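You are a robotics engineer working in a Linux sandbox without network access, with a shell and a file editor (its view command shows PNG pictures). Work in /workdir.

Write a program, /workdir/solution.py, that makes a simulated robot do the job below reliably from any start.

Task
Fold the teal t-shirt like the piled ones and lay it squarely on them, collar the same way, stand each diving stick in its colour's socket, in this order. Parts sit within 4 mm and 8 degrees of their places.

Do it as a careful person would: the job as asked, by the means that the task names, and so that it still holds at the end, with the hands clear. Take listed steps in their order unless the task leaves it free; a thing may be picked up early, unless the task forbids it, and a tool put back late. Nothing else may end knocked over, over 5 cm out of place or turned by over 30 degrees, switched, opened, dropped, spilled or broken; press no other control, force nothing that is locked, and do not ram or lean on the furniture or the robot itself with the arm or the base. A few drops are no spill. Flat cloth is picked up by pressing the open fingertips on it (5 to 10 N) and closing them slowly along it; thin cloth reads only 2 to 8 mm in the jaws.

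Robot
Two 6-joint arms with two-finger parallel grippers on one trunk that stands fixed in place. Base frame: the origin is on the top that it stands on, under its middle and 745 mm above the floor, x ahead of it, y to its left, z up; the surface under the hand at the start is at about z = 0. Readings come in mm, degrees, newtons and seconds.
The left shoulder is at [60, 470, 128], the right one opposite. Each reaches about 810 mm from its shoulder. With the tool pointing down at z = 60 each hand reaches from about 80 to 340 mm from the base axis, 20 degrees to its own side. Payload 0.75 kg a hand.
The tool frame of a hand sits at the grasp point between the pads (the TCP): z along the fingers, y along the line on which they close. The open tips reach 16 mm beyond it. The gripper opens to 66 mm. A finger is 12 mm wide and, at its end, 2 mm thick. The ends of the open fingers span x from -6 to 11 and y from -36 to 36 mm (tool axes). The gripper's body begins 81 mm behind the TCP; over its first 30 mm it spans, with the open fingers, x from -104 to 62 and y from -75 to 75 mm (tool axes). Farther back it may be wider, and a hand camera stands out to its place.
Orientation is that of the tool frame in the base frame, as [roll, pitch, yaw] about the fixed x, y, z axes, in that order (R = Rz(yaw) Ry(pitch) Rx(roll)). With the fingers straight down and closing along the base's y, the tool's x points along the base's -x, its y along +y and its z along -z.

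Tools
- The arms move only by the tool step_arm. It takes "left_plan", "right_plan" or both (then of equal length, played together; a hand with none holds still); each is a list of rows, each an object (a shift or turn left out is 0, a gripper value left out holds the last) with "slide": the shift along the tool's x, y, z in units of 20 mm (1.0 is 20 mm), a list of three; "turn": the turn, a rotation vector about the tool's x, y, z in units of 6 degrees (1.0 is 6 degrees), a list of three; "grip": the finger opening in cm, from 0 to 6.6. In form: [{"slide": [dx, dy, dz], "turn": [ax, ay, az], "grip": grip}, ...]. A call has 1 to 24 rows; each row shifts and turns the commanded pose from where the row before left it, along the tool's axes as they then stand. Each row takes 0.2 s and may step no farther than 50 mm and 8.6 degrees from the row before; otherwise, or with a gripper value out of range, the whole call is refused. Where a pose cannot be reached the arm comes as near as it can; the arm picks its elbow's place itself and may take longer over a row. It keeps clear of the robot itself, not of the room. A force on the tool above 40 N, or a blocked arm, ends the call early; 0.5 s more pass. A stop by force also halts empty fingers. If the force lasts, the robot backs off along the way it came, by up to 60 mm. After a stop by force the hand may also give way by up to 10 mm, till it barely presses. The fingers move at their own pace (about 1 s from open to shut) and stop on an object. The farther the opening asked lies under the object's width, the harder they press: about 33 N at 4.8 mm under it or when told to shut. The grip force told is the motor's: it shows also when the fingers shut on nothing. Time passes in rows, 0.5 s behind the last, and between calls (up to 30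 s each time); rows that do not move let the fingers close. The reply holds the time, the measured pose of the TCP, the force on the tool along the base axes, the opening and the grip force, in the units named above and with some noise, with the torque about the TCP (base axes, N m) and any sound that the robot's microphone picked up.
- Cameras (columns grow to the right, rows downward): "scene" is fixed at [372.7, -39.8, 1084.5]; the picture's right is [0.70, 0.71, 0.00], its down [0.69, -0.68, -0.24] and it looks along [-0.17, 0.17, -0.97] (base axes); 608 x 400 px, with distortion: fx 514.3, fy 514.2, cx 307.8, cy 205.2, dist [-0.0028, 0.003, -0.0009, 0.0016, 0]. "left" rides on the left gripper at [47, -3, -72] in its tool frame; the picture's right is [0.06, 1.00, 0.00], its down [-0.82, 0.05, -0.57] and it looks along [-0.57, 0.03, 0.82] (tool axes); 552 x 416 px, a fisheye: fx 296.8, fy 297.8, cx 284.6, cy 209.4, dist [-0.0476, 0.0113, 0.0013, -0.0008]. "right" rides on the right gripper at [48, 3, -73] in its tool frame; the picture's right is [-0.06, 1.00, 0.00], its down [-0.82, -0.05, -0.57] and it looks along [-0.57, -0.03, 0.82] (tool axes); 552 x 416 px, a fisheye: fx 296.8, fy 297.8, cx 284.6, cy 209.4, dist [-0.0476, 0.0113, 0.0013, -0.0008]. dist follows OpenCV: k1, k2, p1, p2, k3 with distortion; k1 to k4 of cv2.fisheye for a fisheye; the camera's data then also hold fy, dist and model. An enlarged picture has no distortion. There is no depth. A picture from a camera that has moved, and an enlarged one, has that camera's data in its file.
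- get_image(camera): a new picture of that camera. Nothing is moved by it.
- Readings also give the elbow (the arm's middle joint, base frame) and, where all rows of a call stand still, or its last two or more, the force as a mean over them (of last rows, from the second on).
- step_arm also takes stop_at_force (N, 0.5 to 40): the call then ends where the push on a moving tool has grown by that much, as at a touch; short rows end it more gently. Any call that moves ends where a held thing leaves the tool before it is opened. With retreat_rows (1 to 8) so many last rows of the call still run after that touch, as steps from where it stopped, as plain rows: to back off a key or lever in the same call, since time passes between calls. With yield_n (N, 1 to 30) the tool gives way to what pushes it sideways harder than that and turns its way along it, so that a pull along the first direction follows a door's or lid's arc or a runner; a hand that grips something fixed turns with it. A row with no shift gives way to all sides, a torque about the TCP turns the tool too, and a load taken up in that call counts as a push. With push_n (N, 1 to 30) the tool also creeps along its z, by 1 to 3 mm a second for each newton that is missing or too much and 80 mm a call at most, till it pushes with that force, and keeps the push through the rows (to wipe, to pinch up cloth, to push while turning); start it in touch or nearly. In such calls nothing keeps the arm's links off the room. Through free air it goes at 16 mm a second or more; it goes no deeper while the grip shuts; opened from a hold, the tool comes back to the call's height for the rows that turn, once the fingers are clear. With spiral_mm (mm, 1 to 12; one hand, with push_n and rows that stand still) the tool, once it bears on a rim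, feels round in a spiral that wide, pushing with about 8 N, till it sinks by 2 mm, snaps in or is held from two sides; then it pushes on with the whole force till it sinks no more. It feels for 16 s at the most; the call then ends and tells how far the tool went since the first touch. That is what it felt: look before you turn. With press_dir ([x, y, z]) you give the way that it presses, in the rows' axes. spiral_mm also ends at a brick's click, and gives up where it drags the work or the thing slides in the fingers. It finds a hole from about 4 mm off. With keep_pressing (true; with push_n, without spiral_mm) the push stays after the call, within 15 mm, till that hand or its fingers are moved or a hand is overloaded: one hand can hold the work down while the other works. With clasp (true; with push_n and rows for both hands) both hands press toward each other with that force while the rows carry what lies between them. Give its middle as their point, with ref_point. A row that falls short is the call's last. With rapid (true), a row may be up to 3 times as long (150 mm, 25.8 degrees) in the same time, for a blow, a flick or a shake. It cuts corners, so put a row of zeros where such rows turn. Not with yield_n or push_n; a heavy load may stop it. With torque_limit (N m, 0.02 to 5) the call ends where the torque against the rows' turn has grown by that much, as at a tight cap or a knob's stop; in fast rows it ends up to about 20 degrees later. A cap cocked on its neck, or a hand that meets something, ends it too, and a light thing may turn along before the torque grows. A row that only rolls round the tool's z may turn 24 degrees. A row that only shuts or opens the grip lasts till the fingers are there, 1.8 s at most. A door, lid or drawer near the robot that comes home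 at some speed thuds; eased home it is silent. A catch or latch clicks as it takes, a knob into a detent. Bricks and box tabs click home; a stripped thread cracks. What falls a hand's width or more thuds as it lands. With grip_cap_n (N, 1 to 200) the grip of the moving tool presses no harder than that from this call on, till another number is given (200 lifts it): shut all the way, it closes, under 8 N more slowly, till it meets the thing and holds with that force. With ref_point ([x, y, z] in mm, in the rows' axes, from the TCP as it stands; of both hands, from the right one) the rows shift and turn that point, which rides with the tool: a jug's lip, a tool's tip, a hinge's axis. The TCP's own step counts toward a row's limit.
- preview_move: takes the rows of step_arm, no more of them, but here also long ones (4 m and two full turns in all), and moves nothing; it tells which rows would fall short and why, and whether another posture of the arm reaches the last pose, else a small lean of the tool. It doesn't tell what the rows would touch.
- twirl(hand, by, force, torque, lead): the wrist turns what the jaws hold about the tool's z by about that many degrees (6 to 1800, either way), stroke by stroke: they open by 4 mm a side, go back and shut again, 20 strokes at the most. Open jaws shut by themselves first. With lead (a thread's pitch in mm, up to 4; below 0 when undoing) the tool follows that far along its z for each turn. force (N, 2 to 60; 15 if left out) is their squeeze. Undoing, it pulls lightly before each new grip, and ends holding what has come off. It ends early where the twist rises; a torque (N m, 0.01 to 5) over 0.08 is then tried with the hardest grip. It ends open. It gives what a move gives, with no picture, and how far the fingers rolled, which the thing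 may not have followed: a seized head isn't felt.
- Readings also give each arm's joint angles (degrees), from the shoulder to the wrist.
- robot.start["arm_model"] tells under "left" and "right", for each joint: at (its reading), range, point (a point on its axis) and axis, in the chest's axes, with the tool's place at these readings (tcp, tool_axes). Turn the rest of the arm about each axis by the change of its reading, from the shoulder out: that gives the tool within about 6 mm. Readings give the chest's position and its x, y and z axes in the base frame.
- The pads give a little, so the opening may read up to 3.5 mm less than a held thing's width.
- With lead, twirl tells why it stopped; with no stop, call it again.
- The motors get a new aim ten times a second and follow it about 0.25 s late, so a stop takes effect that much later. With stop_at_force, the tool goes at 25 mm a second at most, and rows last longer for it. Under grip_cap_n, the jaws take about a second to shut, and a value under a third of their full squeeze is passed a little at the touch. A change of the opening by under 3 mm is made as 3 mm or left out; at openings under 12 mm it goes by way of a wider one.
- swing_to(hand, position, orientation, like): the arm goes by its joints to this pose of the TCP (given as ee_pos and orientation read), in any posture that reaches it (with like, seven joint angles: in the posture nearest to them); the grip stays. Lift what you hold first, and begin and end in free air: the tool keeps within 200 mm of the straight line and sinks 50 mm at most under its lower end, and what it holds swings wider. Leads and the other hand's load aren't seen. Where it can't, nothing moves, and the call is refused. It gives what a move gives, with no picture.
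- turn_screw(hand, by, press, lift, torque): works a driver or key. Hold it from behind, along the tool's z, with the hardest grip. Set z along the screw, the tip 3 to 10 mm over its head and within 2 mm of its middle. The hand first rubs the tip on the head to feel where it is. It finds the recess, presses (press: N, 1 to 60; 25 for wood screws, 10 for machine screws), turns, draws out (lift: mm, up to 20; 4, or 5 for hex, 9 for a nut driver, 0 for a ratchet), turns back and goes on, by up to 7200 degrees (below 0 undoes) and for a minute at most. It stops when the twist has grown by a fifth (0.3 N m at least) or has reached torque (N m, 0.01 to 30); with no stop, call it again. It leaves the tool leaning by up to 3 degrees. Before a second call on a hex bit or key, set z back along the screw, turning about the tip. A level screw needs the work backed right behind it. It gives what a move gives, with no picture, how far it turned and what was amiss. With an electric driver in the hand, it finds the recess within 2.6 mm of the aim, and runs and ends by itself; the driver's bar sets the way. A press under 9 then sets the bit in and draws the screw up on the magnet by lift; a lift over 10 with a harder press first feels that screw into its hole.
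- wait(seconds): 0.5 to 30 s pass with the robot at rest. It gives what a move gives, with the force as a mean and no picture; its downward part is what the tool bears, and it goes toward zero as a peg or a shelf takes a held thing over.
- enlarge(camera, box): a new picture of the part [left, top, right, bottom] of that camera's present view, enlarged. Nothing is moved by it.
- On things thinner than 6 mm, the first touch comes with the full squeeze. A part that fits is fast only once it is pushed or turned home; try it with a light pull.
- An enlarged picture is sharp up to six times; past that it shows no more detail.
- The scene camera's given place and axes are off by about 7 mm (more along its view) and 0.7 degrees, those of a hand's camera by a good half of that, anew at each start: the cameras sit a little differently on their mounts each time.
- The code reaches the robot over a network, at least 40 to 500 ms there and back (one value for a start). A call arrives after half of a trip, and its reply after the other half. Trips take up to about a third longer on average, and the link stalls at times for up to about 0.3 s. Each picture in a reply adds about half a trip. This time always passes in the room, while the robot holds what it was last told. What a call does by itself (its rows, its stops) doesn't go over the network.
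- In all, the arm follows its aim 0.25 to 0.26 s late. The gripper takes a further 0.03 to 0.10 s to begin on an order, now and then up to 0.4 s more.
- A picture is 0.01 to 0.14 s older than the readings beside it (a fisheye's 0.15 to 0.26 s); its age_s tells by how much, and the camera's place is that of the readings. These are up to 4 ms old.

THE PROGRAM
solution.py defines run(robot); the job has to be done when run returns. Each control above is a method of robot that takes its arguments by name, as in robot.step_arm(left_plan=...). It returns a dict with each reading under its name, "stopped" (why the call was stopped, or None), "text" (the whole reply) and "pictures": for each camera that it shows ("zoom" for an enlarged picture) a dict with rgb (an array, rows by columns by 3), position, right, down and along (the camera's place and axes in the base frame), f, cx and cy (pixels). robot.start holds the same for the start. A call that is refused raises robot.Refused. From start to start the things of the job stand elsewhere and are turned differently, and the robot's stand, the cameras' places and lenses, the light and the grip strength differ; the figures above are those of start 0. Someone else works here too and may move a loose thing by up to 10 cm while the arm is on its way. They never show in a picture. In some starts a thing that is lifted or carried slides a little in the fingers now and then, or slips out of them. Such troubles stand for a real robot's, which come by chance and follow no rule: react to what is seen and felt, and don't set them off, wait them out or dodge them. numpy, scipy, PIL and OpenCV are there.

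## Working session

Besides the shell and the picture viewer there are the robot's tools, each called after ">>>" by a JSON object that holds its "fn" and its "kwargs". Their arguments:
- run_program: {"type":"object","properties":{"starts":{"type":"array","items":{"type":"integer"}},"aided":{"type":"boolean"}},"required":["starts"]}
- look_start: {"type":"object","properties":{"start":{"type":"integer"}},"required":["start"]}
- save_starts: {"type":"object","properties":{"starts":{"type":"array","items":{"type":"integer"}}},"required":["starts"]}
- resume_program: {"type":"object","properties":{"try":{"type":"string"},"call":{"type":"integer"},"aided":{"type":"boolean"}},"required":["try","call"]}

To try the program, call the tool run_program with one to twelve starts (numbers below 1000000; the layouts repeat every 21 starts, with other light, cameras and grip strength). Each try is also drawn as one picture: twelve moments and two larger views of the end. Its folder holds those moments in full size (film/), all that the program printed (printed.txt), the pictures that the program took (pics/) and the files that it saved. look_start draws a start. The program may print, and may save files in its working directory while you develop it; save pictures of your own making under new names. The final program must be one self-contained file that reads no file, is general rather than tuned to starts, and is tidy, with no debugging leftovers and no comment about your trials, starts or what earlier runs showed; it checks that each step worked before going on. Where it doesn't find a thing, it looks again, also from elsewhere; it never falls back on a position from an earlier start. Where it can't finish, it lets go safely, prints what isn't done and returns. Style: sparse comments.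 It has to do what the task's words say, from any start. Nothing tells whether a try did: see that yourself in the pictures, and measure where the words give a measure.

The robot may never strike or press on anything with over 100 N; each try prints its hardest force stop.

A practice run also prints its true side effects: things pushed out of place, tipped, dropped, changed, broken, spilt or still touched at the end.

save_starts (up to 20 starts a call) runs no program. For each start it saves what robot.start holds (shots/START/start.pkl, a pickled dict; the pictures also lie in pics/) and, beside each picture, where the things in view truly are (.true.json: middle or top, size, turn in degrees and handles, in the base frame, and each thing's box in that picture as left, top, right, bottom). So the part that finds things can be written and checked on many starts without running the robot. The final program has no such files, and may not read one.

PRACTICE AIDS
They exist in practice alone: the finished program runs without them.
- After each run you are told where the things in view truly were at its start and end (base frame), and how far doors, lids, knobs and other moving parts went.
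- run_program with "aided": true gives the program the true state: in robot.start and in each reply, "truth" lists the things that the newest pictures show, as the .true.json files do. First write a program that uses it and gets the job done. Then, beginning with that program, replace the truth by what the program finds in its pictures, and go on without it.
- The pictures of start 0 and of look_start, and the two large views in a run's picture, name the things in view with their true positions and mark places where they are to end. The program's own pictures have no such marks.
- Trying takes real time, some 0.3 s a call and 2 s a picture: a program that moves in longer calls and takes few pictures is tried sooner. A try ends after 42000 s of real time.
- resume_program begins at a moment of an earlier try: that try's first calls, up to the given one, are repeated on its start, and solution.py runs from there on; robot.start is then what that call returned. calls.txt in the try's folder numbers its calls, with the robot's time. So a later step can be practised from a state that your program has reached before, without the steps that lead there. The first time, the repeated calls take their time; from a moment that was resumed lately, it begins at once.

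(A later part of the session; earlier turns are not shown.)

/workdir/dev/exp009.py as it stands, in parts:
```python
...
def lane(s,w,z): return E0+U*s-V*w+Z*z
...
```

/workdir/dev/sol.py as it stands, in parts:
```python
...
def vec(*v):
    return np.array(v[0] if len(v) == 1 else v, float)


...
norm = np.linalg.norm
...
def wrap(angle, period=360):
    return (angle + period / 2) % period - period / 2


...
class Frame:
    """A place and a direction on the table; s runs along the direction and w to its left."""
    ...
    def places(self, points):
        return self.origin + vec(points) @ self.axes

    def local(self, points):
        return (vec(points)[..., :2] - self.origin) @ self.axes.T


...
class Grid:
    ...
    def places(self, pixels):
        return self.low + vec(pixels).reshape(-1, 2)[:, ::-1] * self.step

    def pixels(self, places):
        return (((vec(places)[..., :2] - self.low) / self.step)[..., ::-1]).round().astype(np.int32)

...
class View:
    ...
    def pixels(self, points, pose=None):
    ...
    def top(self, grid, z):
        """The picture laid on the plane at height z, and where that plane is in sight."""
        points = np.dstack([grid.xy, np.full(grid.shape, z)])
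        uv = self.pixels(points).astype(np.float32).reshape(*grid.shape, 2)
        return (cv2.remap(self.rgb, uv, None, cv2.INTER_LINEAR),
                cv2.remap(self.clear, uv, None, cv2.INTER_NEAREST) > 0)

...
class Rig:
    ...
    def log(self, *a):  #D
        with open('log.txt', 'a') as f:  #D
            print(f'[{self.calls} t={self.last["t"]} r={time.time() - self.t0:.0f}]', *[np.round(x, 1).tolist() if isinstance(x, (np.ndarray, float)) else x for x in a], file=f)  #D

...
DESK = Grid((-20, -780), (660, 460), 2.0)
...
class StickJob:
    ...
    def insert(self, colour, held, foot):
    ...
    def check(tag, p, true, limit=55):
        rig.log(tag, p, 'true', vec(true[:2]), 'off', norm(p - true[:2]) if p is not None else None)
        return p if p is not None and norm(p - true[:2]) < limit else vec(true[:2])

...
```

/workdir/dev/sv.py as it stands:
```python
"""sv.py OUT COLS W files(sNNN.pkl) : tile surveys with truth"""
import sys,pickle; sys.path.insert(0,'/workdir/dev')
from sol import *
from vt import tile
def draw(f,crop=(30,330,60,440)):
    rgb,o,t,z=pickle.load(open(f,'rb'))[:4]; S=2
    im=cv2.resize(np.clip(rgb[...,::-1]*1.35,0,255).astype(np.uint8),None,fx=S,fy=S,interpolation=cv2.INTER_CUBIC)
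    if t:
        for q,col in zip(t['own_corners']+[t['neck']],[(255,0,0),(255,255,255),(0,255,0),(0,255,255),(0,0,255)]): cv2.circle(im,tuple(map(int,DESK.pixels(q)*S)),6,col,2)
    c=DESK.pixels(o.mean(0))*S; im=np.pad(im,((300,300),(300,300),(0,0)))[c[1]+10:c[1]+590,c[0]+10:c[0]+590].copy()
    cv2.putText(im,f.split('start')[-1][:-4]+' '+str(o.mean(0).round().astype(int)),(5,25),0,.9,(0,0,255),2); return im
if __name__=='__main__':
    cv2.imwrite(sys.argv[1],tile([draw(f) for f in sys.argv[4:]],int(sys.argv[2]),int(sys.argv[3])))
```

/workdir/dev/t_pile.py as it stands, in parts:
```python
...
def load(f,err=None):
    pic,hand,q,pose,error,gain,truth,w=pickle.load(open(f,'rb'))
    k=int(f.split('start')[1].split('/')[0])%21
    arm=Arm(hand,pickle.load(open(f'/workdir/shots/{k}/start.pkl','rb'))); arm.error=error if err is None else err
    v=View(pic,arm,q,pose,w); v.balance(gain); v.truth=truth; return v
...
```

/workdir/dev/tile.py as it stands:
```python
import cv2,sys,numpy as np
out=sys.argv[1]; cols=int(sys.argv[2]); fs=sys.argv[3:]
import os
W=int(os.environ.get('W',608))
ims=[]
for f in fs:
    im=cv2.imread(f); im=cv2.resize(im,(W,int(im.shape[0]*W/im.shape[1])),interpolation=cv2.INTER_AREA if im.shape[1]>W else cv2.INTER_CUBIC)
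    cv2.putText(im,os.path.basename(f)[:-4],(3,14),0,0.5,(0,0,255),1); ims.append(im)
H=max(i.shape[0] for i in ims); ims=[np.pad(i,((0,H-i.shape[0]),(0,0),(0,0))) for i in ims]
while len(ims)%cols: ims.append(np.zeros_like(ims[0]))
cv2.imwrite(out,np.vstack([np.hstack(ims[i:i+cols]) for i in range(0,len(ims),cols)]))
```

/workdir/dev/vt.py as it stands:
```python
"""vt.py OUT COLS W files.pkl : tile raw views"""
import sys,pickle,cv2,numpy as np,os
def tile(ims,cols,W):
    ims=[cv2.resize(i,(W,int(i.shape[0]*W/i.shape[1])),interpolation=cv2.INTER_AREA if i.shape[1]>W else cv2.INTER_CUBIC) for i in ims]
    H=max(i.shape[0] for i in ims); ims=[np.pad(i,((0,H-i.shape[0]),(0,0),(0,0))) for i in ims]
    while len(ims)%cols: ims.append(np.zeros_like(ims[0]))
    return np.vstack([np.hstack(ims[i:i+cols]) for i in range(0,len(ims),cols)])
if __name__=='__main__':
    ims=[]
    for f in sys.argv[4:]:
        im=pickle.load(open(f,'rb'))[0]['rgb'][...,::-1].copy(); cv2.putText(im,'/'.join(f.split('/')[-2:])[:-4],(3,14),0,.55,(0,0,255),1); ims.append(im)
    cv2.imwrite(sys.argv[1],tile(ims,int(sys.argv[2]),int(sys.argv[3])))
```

View /workdir/dev/t.png

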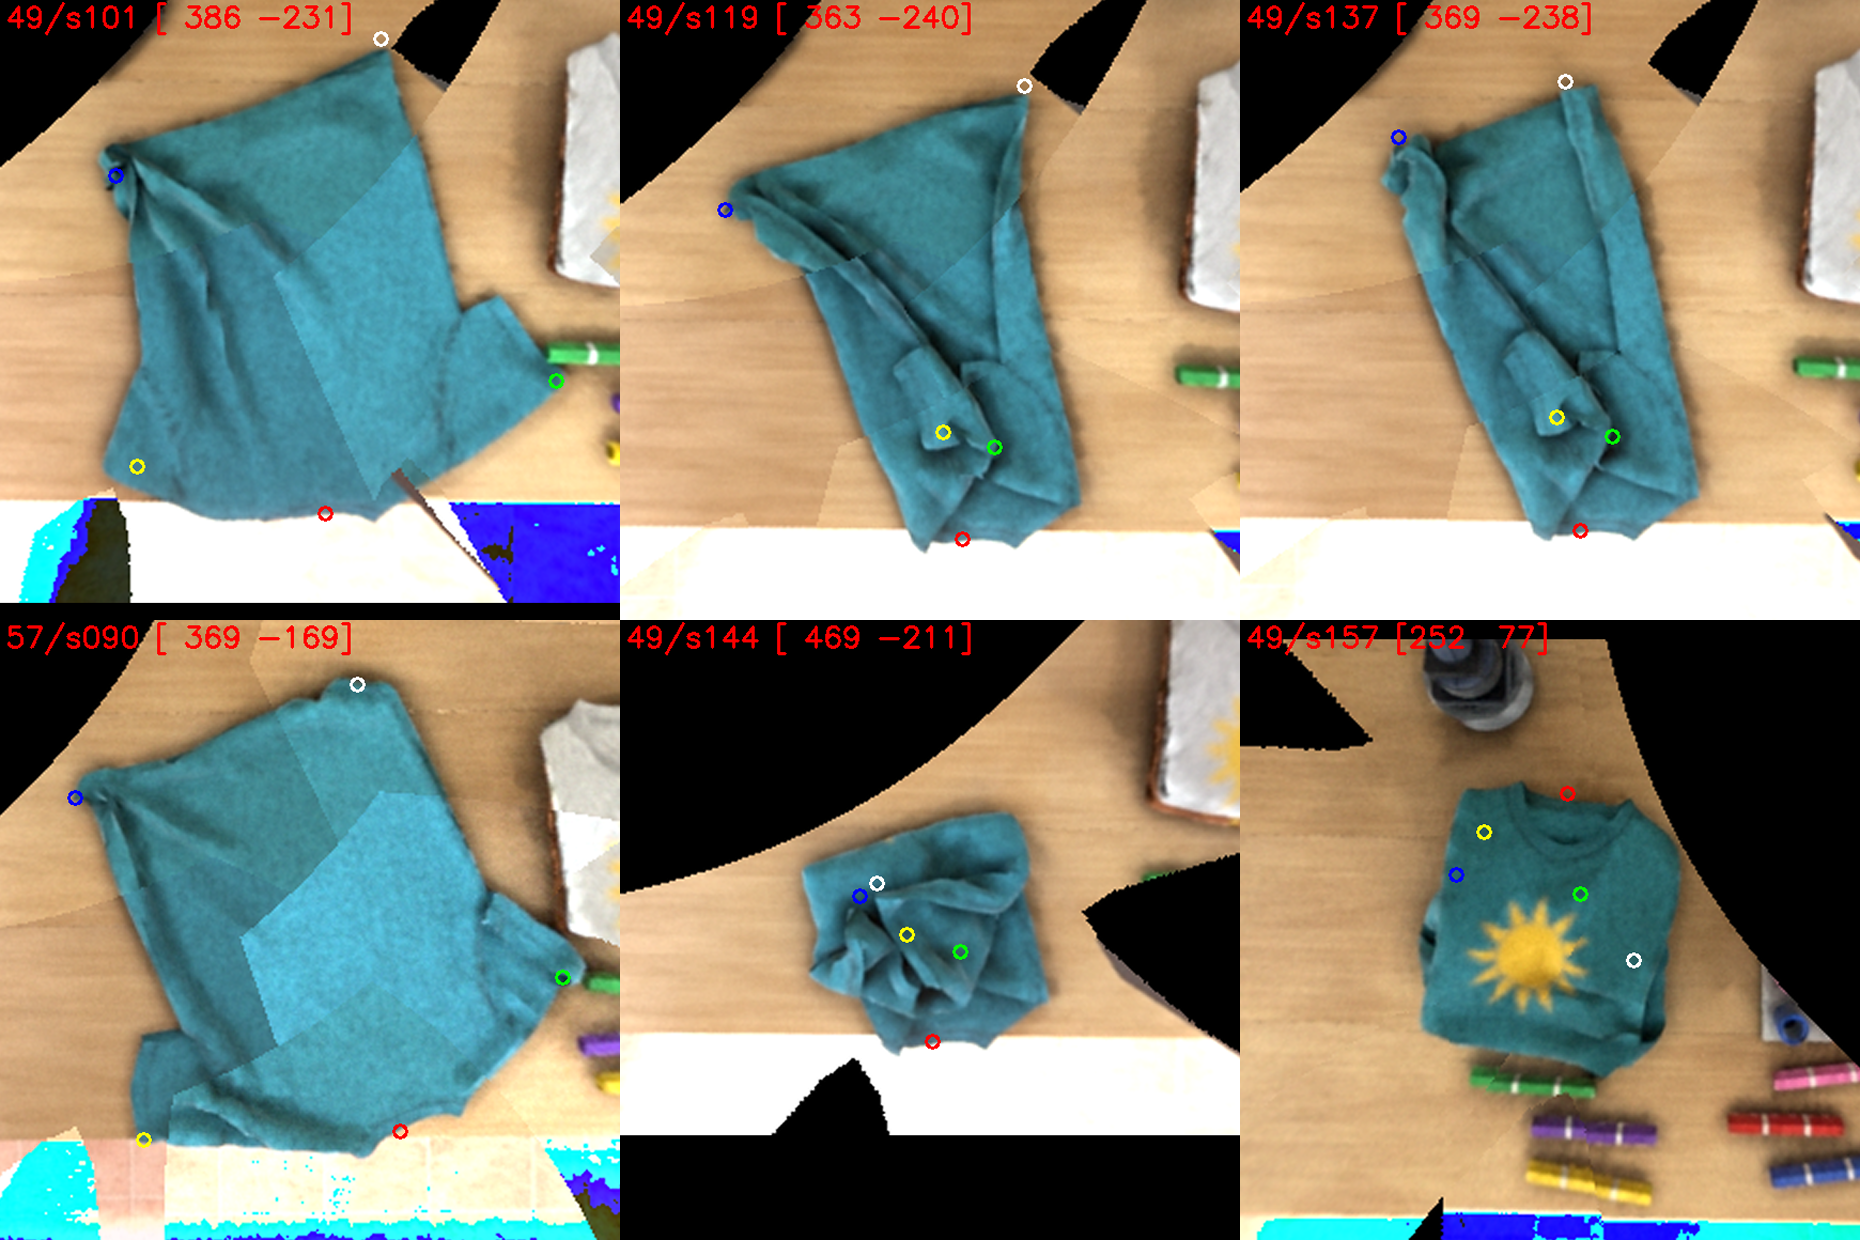

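```bash
cd /workdir
cat > dev/d1.py <<'E'
import sys,pickle,glob,re; sys.path.insert(0,'/workdir/dev')
from sol import *
from vt import tile
from sv import draw
V={0: (90, 50), 4: (90, 50), 8: (30, 50), 11: (30, 50), 13: (90, 30), 15: (140, 50), 17: (140, 60), 20: (60, 60), 5: (90, 40), 7: (60, 40), 12: (90, 10), 3: (90, 50)}
ims=[]
for k,f in [(46,69),(47,67),(49,71),(50,69),(53,67),(55,71),(57,71),(59,70)]:
    L=open(f'runs/012_start{k}/log.txt').read(); m=re.search(r'lane (\[.*?\]) (\S+)',L); lane=Frame(eval(m[1]),float(m[2]))
    t=pickle.load(open(f'runs/012_start{k}/s{f:03d}.pkl','rb'))[2]
    c=re.findall(r'carried l:(\[.*?\]).* r:(\[.*?\])',L)[:2]
    print(k,V[k%21],m[1],m[2],'hands',[[lane.local(eval(p)).round().astype(int).tolist()+[eval(p)[2]] for p in x] for x in c],'corners',lane.local(t['own_corners']).round().astype(int).tolist(),t['lies_open'])
    ims.append(draw(f'runs/012_start{k}/s{f:03d}.pkl'))
cv2.imwrite('dev/t.png',tile(ims,4,480))
E
python dev/d1.py; for k in 46 47 49 50 53 55 57 59; do echo $k $(ls runs/012_start$k/film | sed 's/.*_//; s/s.png//' | tr '\n' ' ') / $(grep carried runs/012_start$k/log.txt | head -5 | sed 's/.*t=//; s/ .*//' | tr '\n' ' '); done
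```

```text
46 (90, 50) [100.0, -160.0] 0.0 hands [[[36, 102, 424], [29, -96, 352]], [[371, 58, 41], [369, -146, 21]]] corners [[273, -194], [82, -54], [208, 69], [380, -136]] 0.52
47 (90, 40) [160.0, -260.0] 21.0 hands [[[35, 95, 427], [31, -120, 352]], [[374, 58, 23], [371, -156, 19]]] corners [[88, -163], [39, -42], [172, 55], [367, -163]] 0.57
49 (60, 40) [160.0, -300.0] 21.0 hands [[[34, 91, 428], [36, -117, 382]], [[376, 59, 22], [368, -152, 20]]] corners [[89, -184], [8, 21], [177, 140], [370, -150]] 0.66
50 (30, 50) [160.0, -260.0] 21.0 hands [[[31, 101, 430], [34, -128, 413]], [[373, 61, 21], [367, -179, 20]]] corners [[226, -226], [41, -124], [168, 106], [377, -189]] 0.64
53 (30, 50) [160.0, -260.0] 21.0 hands [[[36, 106, 429], [32, -103, 411]], [[374, 56, 22], [369, -150, 22]]] corners [[166, -228], [44, -69], [215, 127], [368, -155]] 0.63
55 (90, 30) [100.0, -160.0] 0.0 hands [[[38, 82, 422], [33, -110, 350]], [[369, 56, 37], [365, -136, 22]]] corners [[58, -95], [60, 18], [171, 98], [361, -144]] 0.54
57 (140, 50) [160.0, -250.0] 18.0 hands [[[35, 105, 430], [29, -75, 301]], [[373, 60, 22], [370, -117, 19]]] corners [[208, -237], [82, -29], [199, 54], [393, -115]] 0.55
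59 (140, 60) [90.0, -160.0] 0.0 hands [[[36, 109, 424], [30, -62, 299]], [[373, 58, 40], [369, -116, 22]]] corners [[227, -240], [104, -31], [254, 136], [388, -109]] 0.59
46 0 18 37 75 96 120 146 175 208 265 318 368 / 133.2 137.3 175.4 180.1 210.4
47 0 17 40 74 96 116 138 174 207 267 327 372 / 123.9 128.1 149.8 186.0 190.6
49 0 17 35 75 94 114 143 169 204 263 309 353 / 134.2 138.7 168.8 203.8 208.4
50 0 12 24 39 64 75 82 97 112 129 151 162 / 116.6 120.7
53 0 21 46 78 98 120 154 181 219 264 332 388 / 137.2 141.8 171.1 210.2 215.0
55 0 14 22 37 66 71 84 92 103 122 131 145 / 127.1 131.0
57 0 17 40 70 90 113 143 177 211 248 305 343 / 132.8 137.1 177.0 181.8 213.6
59 0 20 40 81 105 132 159 192 236 297 348 409 / 137.4 141.6 177.7 182.3 211.8
```

View /workdir/dev/t.png

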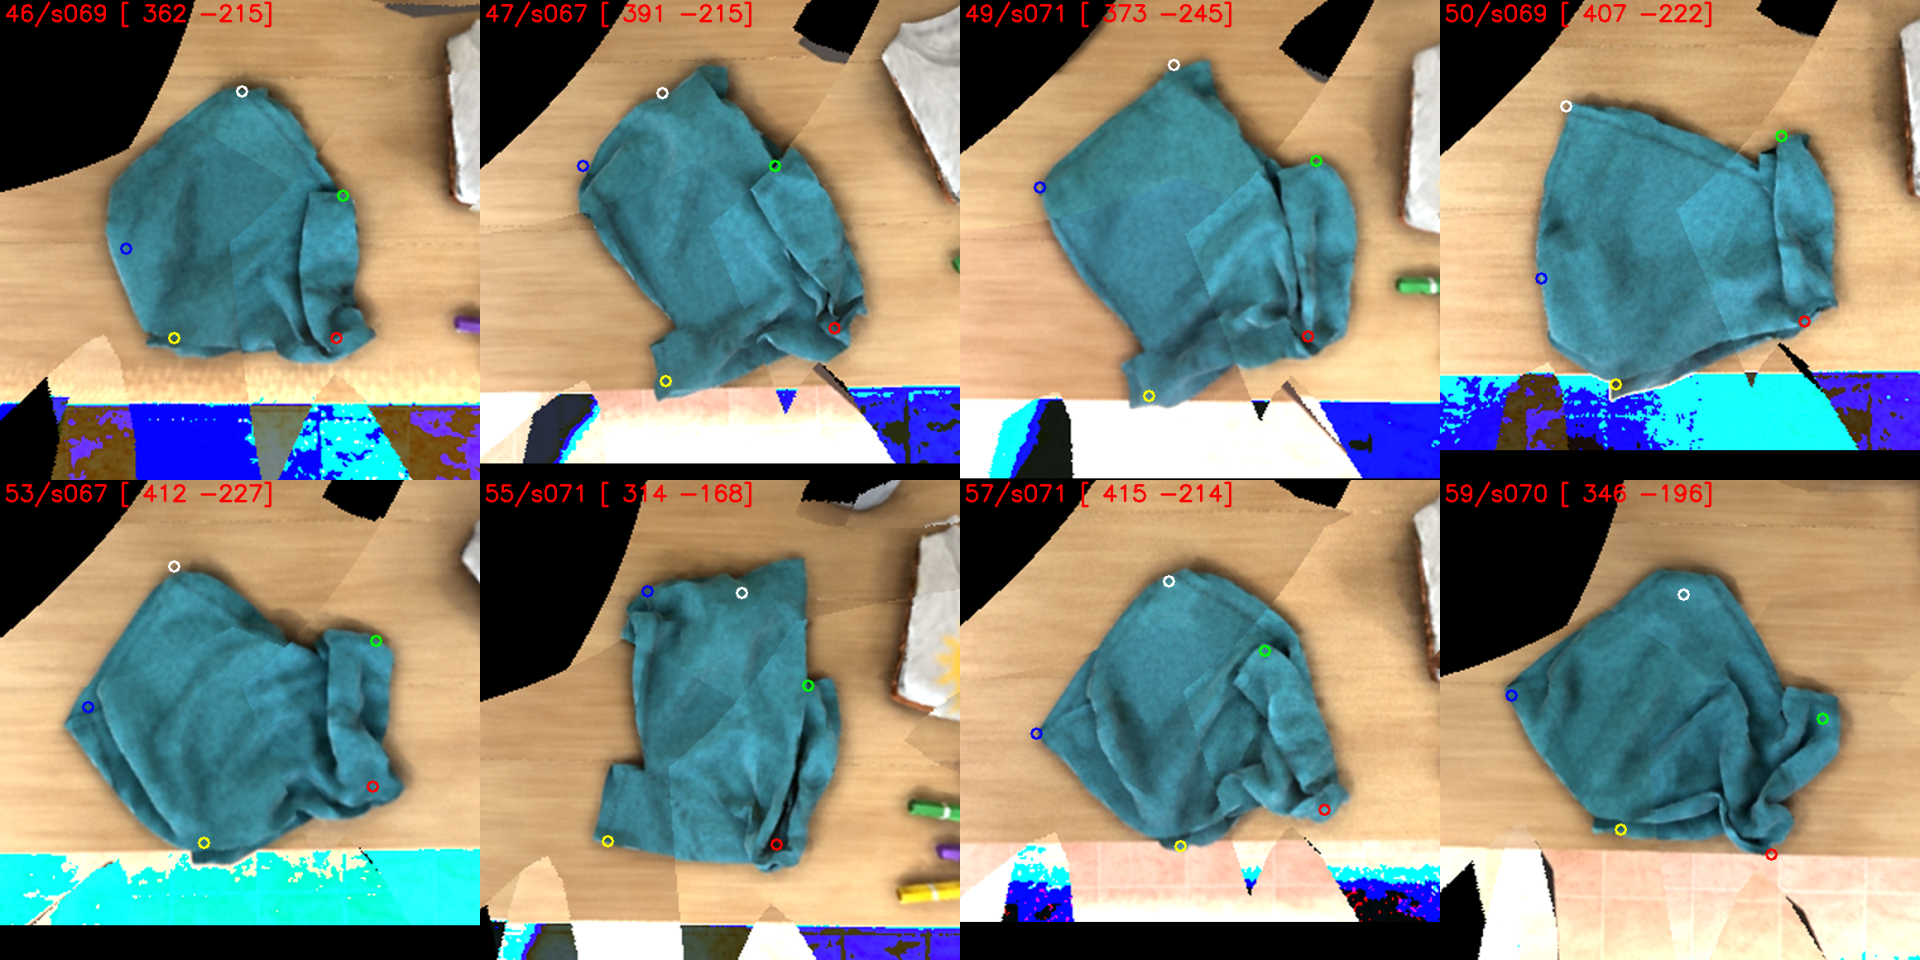

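```bash
cd /workdir
grep STOP runs/012_start59/log.txt | tail -1 | cut -c1-400; grep -B3 STOP runs/012_start59/log.txt | tail -4 | cut -c1-200
python - <<'E'
import json,pickle,glob,sys
sys.path.insert(0,'/workdir/dev')
from sol import *
for k in range(21):
    T={t['name']:t for c in('scene','left','right') for t in json.load(open(f'shots/{k}/pics/000_{c}.true.json'))['things']}
    p=T['folded white t-shirt']; st=[t['centre'][:2] for n,t in T.items() if 'diving stick' in n and 'stand' not in n]
    print(k,p['centre'][:2],round(wrap(p['yaw']-90,180)),'stand',T['diving stick stand']['centre'][:2],T['diving stick stand']['yaw'],'sticks',np.min(st,0),np.max(st,0),'shirt',T['teal t-shirt']['centre'][:2] if 'teal t-shirt' in T else None)
for d in sorted(glob.glob('runs/012_*')):
    v=sorted(glob.glob(d+'/v*.pkl')); a=pickle.load(open(v[0],'rb'))[6]; b=pickle.load(open(v[-1],'rb'))[6]; s=pickle.load(open(sorted(glob.glob(d+'/s*.pkl'))[2],'rb'))[2]
    print(d[-2:],[(n,a[n]['centre'],b[n]['centre']) for n in a if 'teal' not in n and 'centre' in a[n] and norm(vec(a[n]['centre'])-b[n]['centre'])>3], a.get('teal t-shirt',{}).get('centre'), s['centre'])
E
python dev/tile.py dev/t.png 2 runs/012_start49/film/08_204s.png runs/012_start49/film/11_353s.png runs/012_start53/film/09_264s.png runs/012_start47/film/08_207s.png
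```

```text
[169 t=408.9 r=5759] STOP l:[303, 202, 291] F[-4, 7, -7] w1.8 g33.2 r:[166, 268, 302] F[4, 12, -4] w15.3 g0.0 stopped in row 22 (right hand): the arm was blocked (hand on the other arm); the commanded pose is now the measured one
[167 t=400.8 r=5591] shut r:[313, -206, 12] F[-3, -2, 1] w13.3 g8.1 stopped in row 6 (right hand): the held thing left the tool; the commanded pose is now the measured one
[168 t=403.8 r=5656] carried l:[371, -29, 302] F[-11, 16, -11] w1.8 g33.7 r:[384, -202, 296] F[-6, -6, -7] w13.1 g1.8 
[168 t=403.8 r=5656]    nudged right [166.0, 312.6, 281.4] [164.7, 302.7, 281.4] 4.0
[169 t=408.9 r=5759] STOP l:[303, 202, 291] F[-4, 7, -7] w1.8 g33.2 r:[166, 268, 302] F[4, 12, -4] w15.3 g0.0 stopped in row 22 (right hand): the arm was blocked (hand on the other arm); the commanded
0 [172.0, 189.0] -11 stand [295.0, 435.0] -180.0 sticks [369. 158.] [521. 443.] shirt [369.0, -128.0]
1 [210.0, 43.0] 4 stand [295.0, 335.0] -180.0 sticks [382.  62.] [532. 329.] shirt [274.0, -259.0]
2 [228.0, -49.0] -14 stand [295.0, 235.0] -180.0 sticks [407.  25.] [519. 210.] shirt [340.0, -396.0]
3 [212.0, 83.0] 4 stand [245.0, 285.0] -180.0 sticks [369. -14.] [471. 279.] shirt [328.0, -341.0]
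4 [203.0, 113.0] 3 stand [295.0, 335.0] -180.0 sticks [403. 106.] [521. 347.] shirt [342.0, -219.0]
5 [214.0, 91.0] 23 stand [295.0, 385.0] -180.0 sticks [400. 123.] [518. 356.] shirt [271.0, -158.0]
6 [226.0, 38.0] -15 stand [295.0, 235.0] -180.0 sticks [405.  23.] [520. 262.] shirt [335.0, -318.0]
7 [243.0, 78.0] -4 stand [295.0, 335.0] -180.0 sticks [403.  51.] [520. 356.] shirt [315.0, -267.0]
8 [237.0, 120.0] 3 stand [295.0, 385.0] -180.0 sticks [400. 158.] [523. 363.] shirt [312.0, -221.0]
9 [217.0, -27.0] -8 stand [295.0, 235.0] -180.0 sticks [416.  38.] [528. 249.] shirt [336.0, -294.0]
10 [240.0, -64.0] 25 stand [295.0, 235.0] -180.0 sticks [414.  15.] [517. 210.] shirt [312.0, -397.0]
11 [240.0, 145.0] 33 stand [295.0, 385.0] -180.0 sticks [419. 159.] [517. 377.] shirt [376.0, -153.0]
12 [207.0, -74.0] 19 stand [295.0, 235.0] -180.0 sticks [397.  -7.] [526. 226.] shirt [291.0, -342.0]
13 [191.0, 134.0] -9 stand [295.0, 335.0] -180.0 sticks [374. 112.] [514. 312.] shirt [355.0, -227.0]
14 [261.0, 93.0] 3 stand [295.0, 285.0] -180.0 sticks [402.  63.] [523. 305.] shirt [374.0, -334.0]
15 [258.0, 126.0] 6 stand [295.0, 335.0] -180.0 sticks [406. 137.] [514. 327.] shirt [348.0, -292.0]
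16 [227.0, 11.0] -17 stand [295.0, 235.0] -180.0 sticks [408.   7.] [521. 262.] shirt [336.0, -407.0]
17 [93.0, 193.0] 7 stand [245.0, 485.0] -180.0 sticks [313. 198.] [469. 460.] shirt [298.0, -63.0]
18 [204.0, 67.0] -16 stand [295.0, 335.0] -180.0 sticks [411. 105.] [525. 342.] shirt [326.0, -217.0]
19 [220.0, 27.0] 19 stand [295.0, 335.0] -180.0 sticks [412.  90.] [521. 305.] shirt [348.0, -272.0]
20 [188.0, 233.0] 7 stand [245.0, 485.0] -180.0 sticks [357. 251.] [479. 491.] shirt [271.0, -137.0]
42 [] [369.0, -128.0, 26.0] [369.0, -128.0, 26.0]
45 [] [328.0, -341.0, 26.0] [328.0, -341.0, 26.0]
46 [] [342.0, -219.0, 26.0] [342.0, -219.0, 26.0]
47 [] [271.0, -158.0, 26.0] [271.0, -158.0, 26.0]
49 [] [315.0, -267.0, 26.0] [315.0, -267.0, 26.0]
50 [] [312.0, -221.0, 26.0] [312.0, -221.0, 26.0]
53 [] [376.0, -153.0, 26.0] [376.0, -153.0, 26.0]
54 [] [291.0, -342.0, 26.0] [291.0, -342.0, 26.0]
55 [] [355.0, -227.0, 26.0] [355.0, -227.0, 26.0]
57 [] [348.0, -292.0, 26.0] [348.0, -292.0, 26.0]
59 [] [298.0, -63.0, 26.0] [298.0, -63.0, 26.0]
62 [] [271.0, -137.0, 26.0] [271.0, -137.0, 26.0]
```

View /workdir/dev/t.png

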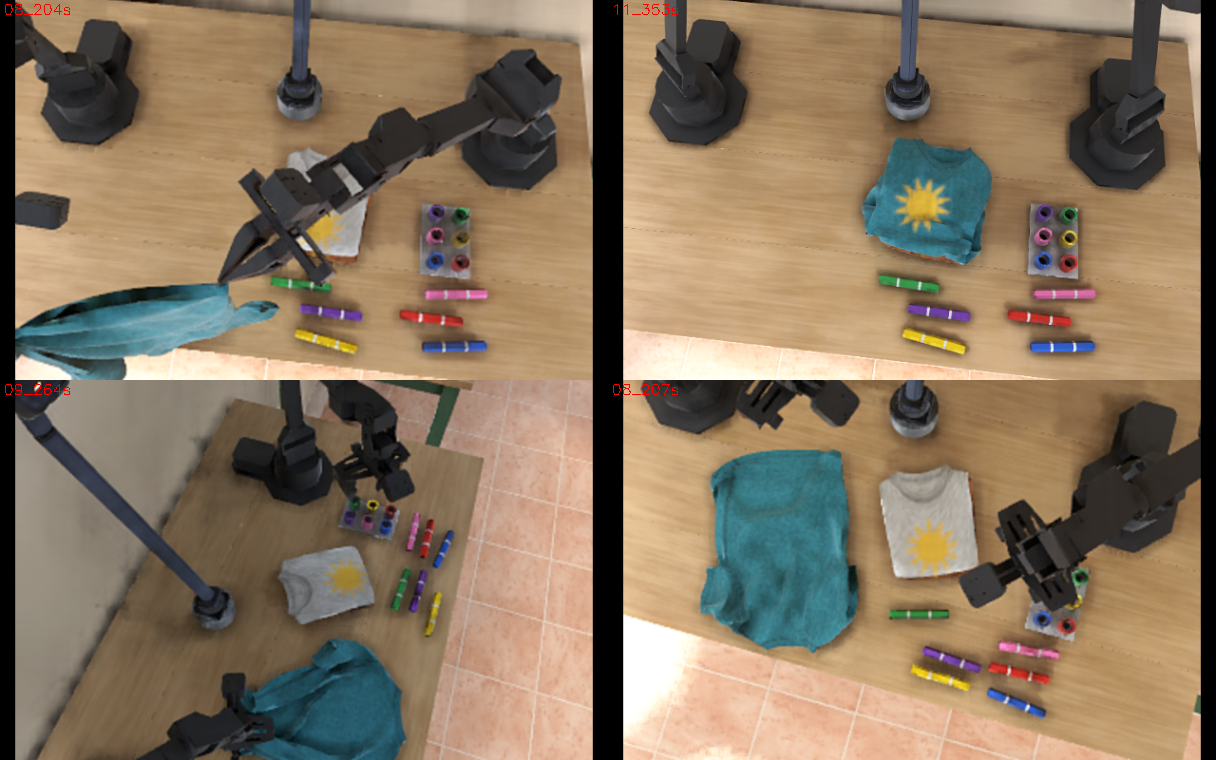

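```bash
cd /workdir; cat > dev/p1.py <<'E'
import sys,pickle,glob,re; sys.path.insert(0,'/workdir/dev')
from sol import *
from vt import tile
ims=[]
for d in sorted(glob.glob('runs/012_*')):
    L=open(d+'/log.txt').read(); m=re.search(r'\[(\d+) .*pile (\[.*?\]) (\S+) (\S+) (\S+) (\{.*\})',L); t=eval(m[6])
    e=np.mean([x for x in eval(re.search(r'mark errors (.*)',L)[1])],0)
    print(d[-2:],(vec(eval(m[2]))-t['centre'][:2]-e[:2]).round(),round(wrap(float(m[3])-t['yaw']+90,360)) ,m[4],m[5],'cal',e.round())
    rgb,o=pickle.load(open(f'{d}/s{int(m[1]):03d}.pkl','rb'))[:2]; S=2
    im=cv2.resize(np.clip(rgb[...,::-1]*1.3,0,255).astype(np.uint8),None,fx=S,fy=S,interpolation=cv2.INTER_CUBIC)
    cv2.polylines(im,[DESK.pixels(o)*S],True,(0,0,255),1)
    F=Frame(vec(t['centre'][:2])+e[:2],t['yaw']-90); cv2.polylines(im,[DESK.pixels(F.places([(-114,-94),(114,-94),(114,94),(-114,94)]))*S],True,(255,0,0),1)
    c=DESK.pixels(t['centre'])*S; im=np.pad(im,((170,170),(170,170),(0,0)))[c[1]:c[1]+340,c[0]:c[0]+340].copy(); cv2.putText(im,d[-2:],(5,25),0,.9,(0,0,255),2); ims.append(im)
cv2.imwrite('dev/t.png',tile(ims,6,320))
E
python dev/p1.py
```

```text
42 [ 5. -4.] 1 210.8 176.6 cal [4. 5. 1.]
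45 [ 3. -2.] -1 209.2 175.9 cal [-7. -0.  1.]
46 [-0. -1.] -1 188.2 171.4 cal [4. 0. 1.]
47 [19.  1.] 4 143.1 168.9 cal [2. 2. 1.]
49 [ 2. -1.] -2 212.2 177.3 cal [ 6. -2.  2.]
50 [ 7. -6.] 1 206.6 173.9 cal [-0.  7.  1.]
53 [ 4. -5.] 1 191.6 170.7 cal [1. 2. 1.]
54 [ 5. -3.] -1 205.6 176.0 cal [-2.  1.  1.]
55 [-3.  1.] 0 185.8 170.5 cal [ 4. -1.  0.]
57 [ 8. -3.] 1 207.5 173.8 cal [-2.  3.  1.]
59 [53.  5.] -141 58.7 57.9 cal [10. -5.  1.]
62 [6. 1.] 0 207.3 174.8 cal [-4.  3.  2.]
```

View /workdir/dev/t.png

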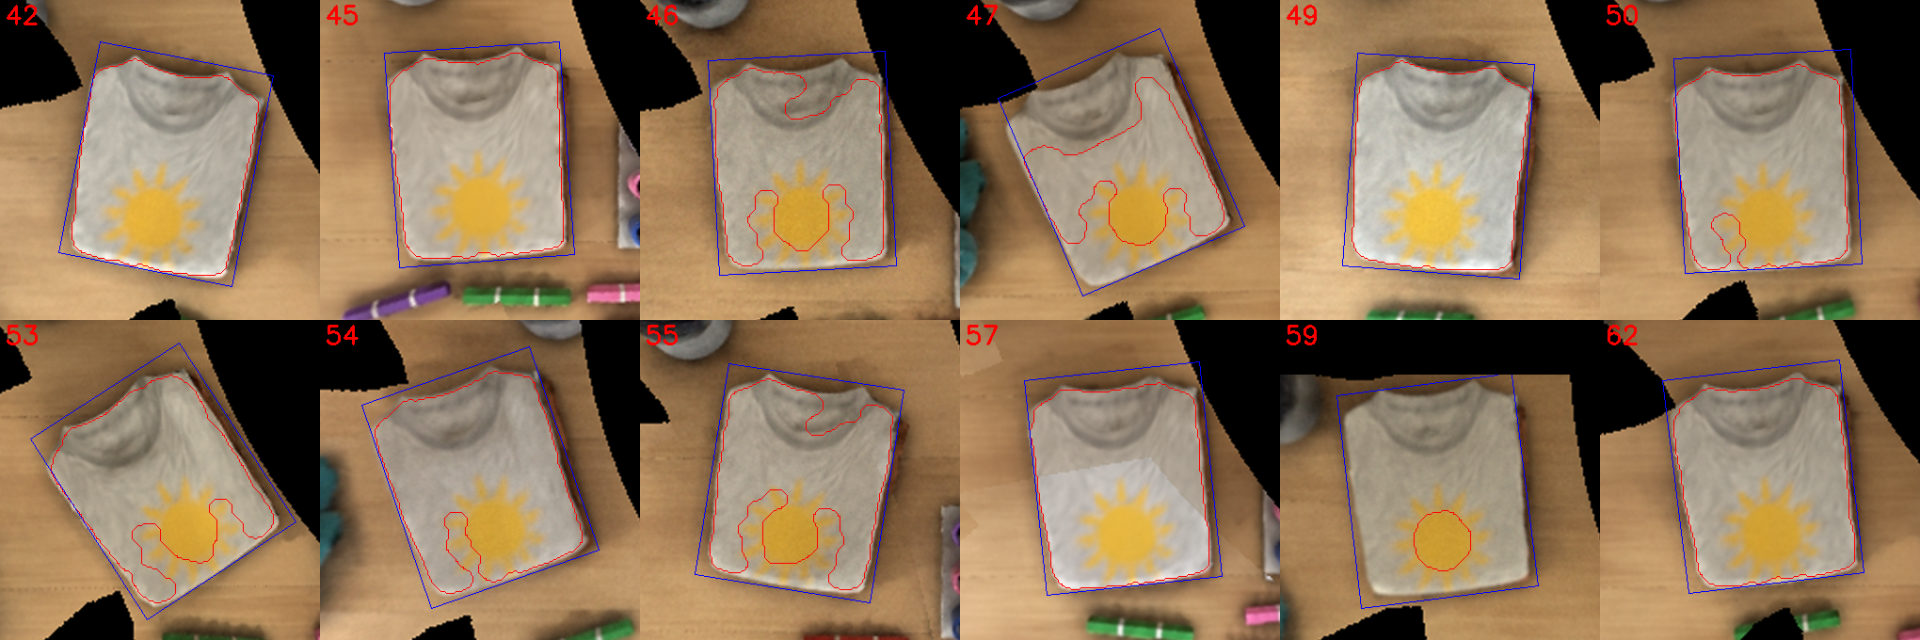

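```bash
cd /workdir
cut -c1-260 runs/011_start0/log.txt | sed -n 3,32p; grep -h "high" runs/011_start{0,3,12}/log.txt | cut -c1-20 | tr '\n' ' '
```

```text
[38 t=74.7 r=292] plan pink [19, 17, 15, -1, 9, 15]
[40 t=80.4 r=305] over l:[419, 442, 27] F[2, 0, 4] w36.0 g0.0 
[41 t=82.7 r=311] touch l:[419, 441, 20] F[1, 1, 4] w36.0 g0.2 
[42 t=84.8 r=317] shut l:[419, 441, 21] F[2, 3, 7] w8.8 g33.2 
[46 t=91.2 r=338] plan yellow [14, 17, 15]
[48 t=96.5 r=351] over l:[530, 257, 26] F[1, 1, 4] w35.8 g0.0 
[49 t=98.8 r=360] touch l:[530, 257, 15] F[2, 0, 4] w35.8 g0.1 
[50 t=101.1 r=368] shut l:[530, 257, 17] F[-4, 1, 9] w12.2 g32.7 
[51 t=103.0 r=375] STOP l:[527, 258, 88] F[-5, 0, -2] w0.0 g25.5 stopped in row 3 (left hand): the held thing left the tool; the commanded pose is now the measured one
[53 t=109.9 r=396] high l:[300, 471, 245] F[10, 4, 0] w0.0 g26.0 
[55 t=113.8 r=410] plan green [0, 8, 15, -25, -18, -11]
[57 t=119.4 r=429] over l:[388, 270, 27] F[1, 0, 4] w36.0 g0.0 
[58 t=121.6 r=437] touch l:[388, 270, 19] F[1, -1, 5] w36.0 g0.1 
[59 t=123.7 r=446] shut l:[388, 269, 20] F[0, 1, 8] w0.0 g26.0 
[63 t=130.1 r=471] plan purple [19, 17, 15, 15]
[67 t=137.0 r=493] over l:[458, 196, 24] F[7, -2, -2] w36.0 g0.2 
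[68 t=139.4 r=501] touch l:[460, 196, 21] F[2, 0, 4] w36.0 g0.0 
[69 t=141.6 r=511] shut l:[460, 196, 23] F[-2, 1, 5] w0.0 g25.9 
[73 t=148.5 r=540] plan red [19, 17, 15, 13, 17, 15]
[75 t=154.1 r=557] over l:[475, 449, 27] F[-1, 0, 4] w36.0 g0.1 
[76 t=156.4 r=566] touch l:[475, 449, 18] F[1, 0, 4] w36.0 g0.1 
[77 t=158.5 r=574] shut l:[476, 448, 20] F[-1, 1, 8] w9.7 g32.4 
[81 t=165.0 r=595] plan blue [19, 17, 15, 12, 12, 13]
[83 t=170.8 r=611] over l:[529, 484, 27] F[1, 0, 4] w35.6 g0.0 
[84 t=173.1 r=617] touch l:[529, 484, 17] F[0, 1, 5] w35.6 g0.0 
[85 t=175.2 r=626] shut l:[529, 484, 18] F[2, 2, 8] w11.7 g32.5 
[86 t=176.9 r=631] STOP l:[525, 482, 95] F[7, 2, 2] w0.0 g25.9 stopped in row 3 (left hand): the held thing left the tool; the commanded pose is now the measured one
[87 t=180.8 r=643] high l:[350, 402, 250] F[0, 0, 2] w0.0 g25.6 
[89 t=183.8 r=653] teal t-shirt [369.0, -128.0, 26.0] None None
[89 t=183.8 r=653] red diving stick [469.0, 410.0, 8.0] 90 -163.0
[53 t=109.9 r=396] h [87 t=180.8 r=643] h [52 t=98.7 r=359] hi [60 t=117.5 r=428] h [68 t=135.4 r=490] h [51 t=101.7 r=401] h [59 t=120.0 r=469] h [67 t=138.6 r=542] h [82 t=183.8 r=742] h [90 t=203.3 r=807] h 
```

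```bash
cd /workdir; cut -c1-330 runs/011_start12/log.txt | sed -n 3,30p; grep -h "  true" runs/011_start*/log.txt | cut -c1-14 | tr '\n' ' '; F=$(for k in 3 12 17 20 27; do grep -h "   true" runs/011_start$k/log.txt | head -2 | sed "s/\[\([0-9]*\) .*/\1/" | while read n; do printf "runs/011_start$k/v%03d.pkl " $n; done; done); python dev/vt.py dev/t.png 3 552 $F
```

```text
[36 t=70.0 r=290] plan pink [14, 13, 19, 17, 15]
[38 t=74.9 r=302] over l:[412, 266, 27] F[2, 1, 4] w36.0 g0.0 
[39 t=77.2 r=310] touch l:[411, 266, 19] F[2, 1, 5] w36.0 g0.1 
[40 t=79.3 r=319] shut l:[412, 265, 20] F[-1, 0, 6] w0.0 g25.7 
[44 t=84.8 r=343] plan yellow [6, 13, 15]
[44 t=84.8 r=343]    nudged left [535.0, 100.2, 170.0] [535.0, 100.2, 170.0] 4.0
[46 t=89.4 r=354] over l:[534, 94, 27] F[0, -1, 4] w36.0 g0.0 
[47 t=91.7 r=363] touch l:[533, 93, 12] F[2, -1, 4] w36.0 g0.0 
[48 t=93.8 r=372] shut l:[533, 92, 15] F[-7, 5, 9] w10.3 g32.8 
[48 t=93.8 r=372]    nudged left [534.8, 98.4, 170.0] [534.8, 98.4, 170.0] 4.0
[49 t=94.9 r=377] STOP l:[533, 91, 27] F[2, 0, 4] w0.0 g26.0 stopped in row 2 (left hand): the held thing left the tool; the commanded pose is now the measured one
[49 t=94.9 r=377]    nudged left [533.8, 97.8, 230.0] [533.8, 97.8, 230.0] 12.0
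[51 t=101.7 r=401] high l:[300, 268, 238] F[10, -2, 0] w0.0 g25.4 
[53 t=105.4 r=417] plan green [10, 17, 15]
[55 t=109.3 r=432] over l:[388, 68, 27] F[1, 0, 4] w36.0 g0.1 
[56 t=111.6 r=440] touch l:[388, 68, 13] F[1, 0, 4] w36.0 g0.0 
[57 t=113.8 r=447] shut l:[389, 67, 18] F[-2, 3, 10] w10.8 g33.3 
[58 t=115.3 r=454] STOP l:[384, 72, 76] F[4, -3, 1] w0.0 g26.2 stopped in row 2 (left hand): the held thing left the tool; the commanded pose is now the measured one
[59 t=120.0 r=469] high l:[253, 267, 242] F[12, -5, 0] w0.0 g25.7 
[61 t=123.6 r=483] plan purple [12, 17, 14]
[63 t=127.9 r=496] over l:[474, 32, 27] F[2, -1, 5] w36.0 g0.0 
[64 t=130.3 r=504] touch l:[473, 31, 11] F[2, -1, 5] w36.0 g0.2 
[65 t=132.3 r=513] shut l:[472, 31, 9] F[-3, 3, 4] w17.6 g33.3 
[67 t=138.6 r=542] high l:[243, 215, 252] F[12, -6, 2] w17.6 g33.2 
[70 t=141.7 r=556] hover [-0.0, -0.5, -0.5] [0.2, 0.0, -0.2] {'name': 'purple diving stick', 'centre': [244.0, 207.0, 109.0], 'size': [16.0, 19.0, 120.0], 'yaw': -160.0, 'tilt': 1, 'foot_top_z': [49.0, 170.0]}
[71 t=141.7 r=559]    true {'name': 'purple diving stick', 'centre': [244.0, 207.0, 109.0], 'size': [16.0, 19.0, 120.0], 'yaw': -160.0, 'tilt': 1, 'foot_top_z': [49.0, 169.0]} [245.1, 211.7]
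[72 t=162.7 r=660] pushed [237.9, 207.5, -0.7] t: 162.7 left_ee_pos: [254.4, 206.6, 110.4] left_orientation: [178.1, -56.4, -153.4] left_contact_force: [6.9, 0.4, 10.7] left_mean force: [1.14, 0.47, 8.88] left_wrist_torque: [0.07, 0.35, -0.27] left_width: 17.2 left_grasp_force: 33.2 left_joint angles: [29.4, 18.5, 0.0, 106.6, 42
[76 t=168.6 r=688] plan red [16, 15, 14, 14]
[71 t=141.7 r= [56 t=114.8 r= [64 t=141.0 r= [82 t=194.2 r= [99 t=245.3 r= [116 t=282.6 r 
```

View /workdir/dev/t.png

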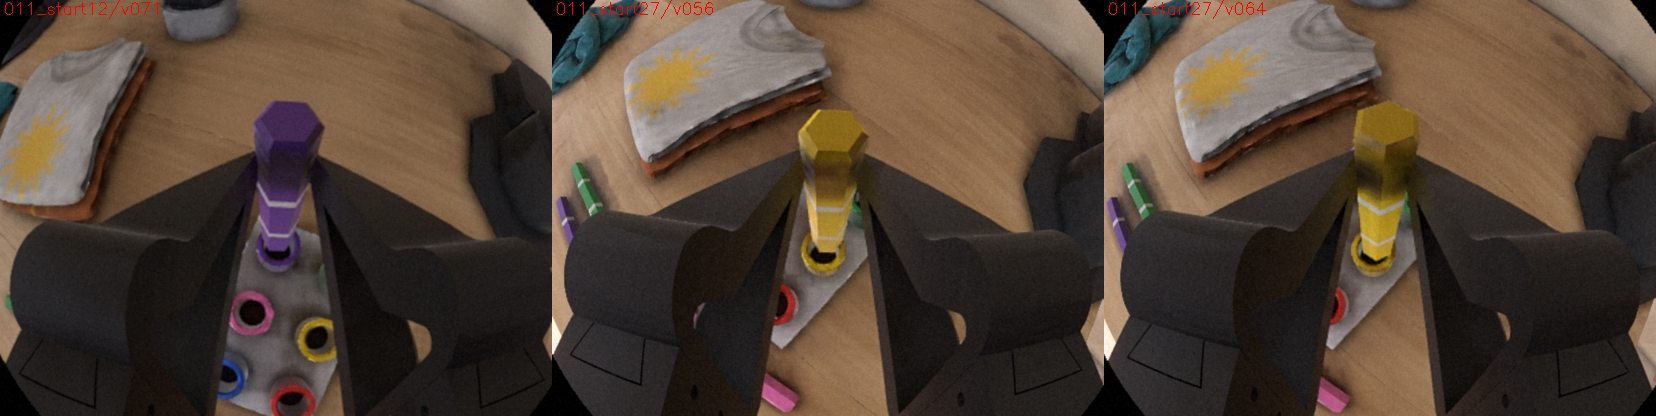

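```bash
cd /workdir; grep -E "shut|   true|pushed|STOP" runs/011_start27/log.txt | sed -E "s/left_ee_pos.*(left_width: [0-9.]+).*chest axes[^a-z]*/\1 /; s/'size[^y]*//; s/'name': //" | cut -c1-330 | head -40; tail -7 runs/011_start27/log.txt; tail -7 runs/011_start12/log.txt | grep -E "purple|stand"
```

```text
[42 t=88.5 r=322] shut l:[408, 297, 22] F[0, 0, 3] w0.0 g22.3 
[50 t=104.0 r=370] shut l:[523, 58, 8] F[5, -1, 5] w17.6 g28.0 
[56 t=114.8 r=420]    true {'yellow diving stick', 'centre': [291.0, 259.0, 107.0], yaw': -140.0, 'tilt': 1, 'foot_top_z': [47.0, 168.0]} [300.0, 261.1]
[57 t=133.8 r=509] pushed [293.7, 260.8, 30.0] t: 133.8 left_width: 15.2 
[64 t=141.0 r=547]    true {'yellow diving stick', 'centre': [292.0, 261.0, 110.0], yaw': -112.0, 'tilt': 3, 'foot_top_z': [49.0, 170.0]} [300.0, 261.1]
[65 t=162.8 r=653] pushed [294.7, 260.5, -1.0] t: 162.8 left_width: 15.2 
[73 t=179.9 r=719] shut l:[433, 76, 12] F[-2, 2, 4] w17.2 g28.4 
[82 t=194.2 r=786]    true {'green diving stick', 'centre': [240.0, 259.0, 107.0], yaw': -100.0, 'tilt': 1, 'foot_top_z': [47.0, 168.0]} [249.0, 261.8]
[83 t=215.9 r=898] pushed [251.4, 263.2, 1.3] t: 215.9 left_width: 17.2 
[91 t=233.3 r=957] shut l:[479, 95, 11] F[3, -1, 5] w17.2 g28.0 
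[99 t=245.3 r=1012]    true {'purple diving stick', 'centre': [246.0, 209.0, 109.0], yaw': -9.0, 'tilt': 0, 'foot_top_z': [49.0, 169.0]} [250.0, 211.0]
[100 t=251.4 r=1043] STOP l:[248, 212, 98] F[1, 2, -1] w17.2 g28.1 stopped in row 12 (left hand): it sank and bears again, or is held from two sides; the commanded pose is now the measured one
[100 t=251.4 r=1043] pushed [251.1, 211.9, 1.7] t: 251.4 left_width: 17.2 stopped in row 12 (left hand): it sank and bears again, or is held from two sides; the commanded pose is now the measured one
[108 t=270.1 r=1106] shut l:[478, 237, 14] F[-2, 0, 4] w16.8 g27.8 
[116 t=282.6 r=1159]    true {'red diving stick', 'centre': [339.0, 260.0, 107.0], yaw': -147.0, 'tilt': 0, 'foot_top_z': [47.0, 167.0]} [349.5, 262.2]
[117 t=299.4 r=1240] STOP l:[349, 274, 123] F[3, 0, 0] w0.0 g21.9 stopped in row 12 (left hand): the held thing left the tool; the commanded pose is now the measured one
[117 t=299.4 r=1240] pushed [346.1, 271.2, 26.4] t: 299.4 left_width: 0.0 stopped in row 12 (left hand): the held thing left the tool; the commanded pose is now the measured one
[124 t=314.5 r=1291] shut l:[523, 293, 15] F[3, 0, 6] w16.0 g27.8 
[125 t=316.3 r=1297] STOP l:[519, 293, 78] F[-5, -2, 0] w0.0 g22.1 stopped in row 3 (left hand): the held thing left the tool; the commanded pose is now the measured one
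[128 t=324.7 r=1329] green diving stick [241.0, 262.0, 66.0] 0 -99.0
[128 t=324.7 r=1329] blue diving stick [519.0, 256.0, 8.0] 90 0.0
[128 t=324.7 r=1329] pink diving stick [404.0, 262.0, 8.0] 90 -97.0
[128 t=324.7 r=1329] purple diving stick [243.0, 212.0, 66.0] 0 -10.0
[128 t=324.7 r=1329] folded white t-shirt [226.0, 37.0, 31.0] 0 75.0
[128 t=324.7 r=1329] diving stick stand [293.0, 239.0, 18.0] 0 -178.0
[128 t=324.7 r=1329] folded orange t-shirt [230.0, 46.0, 10.0] 0 72.0
[92 t=206.4 r=823] purple diving stick [244.0, 211.0, 66.0] 0 -153.0
[92 t=206.4 r=823] diving stick stand [293.0, 237.0, 18.0] 0 -178.0
```

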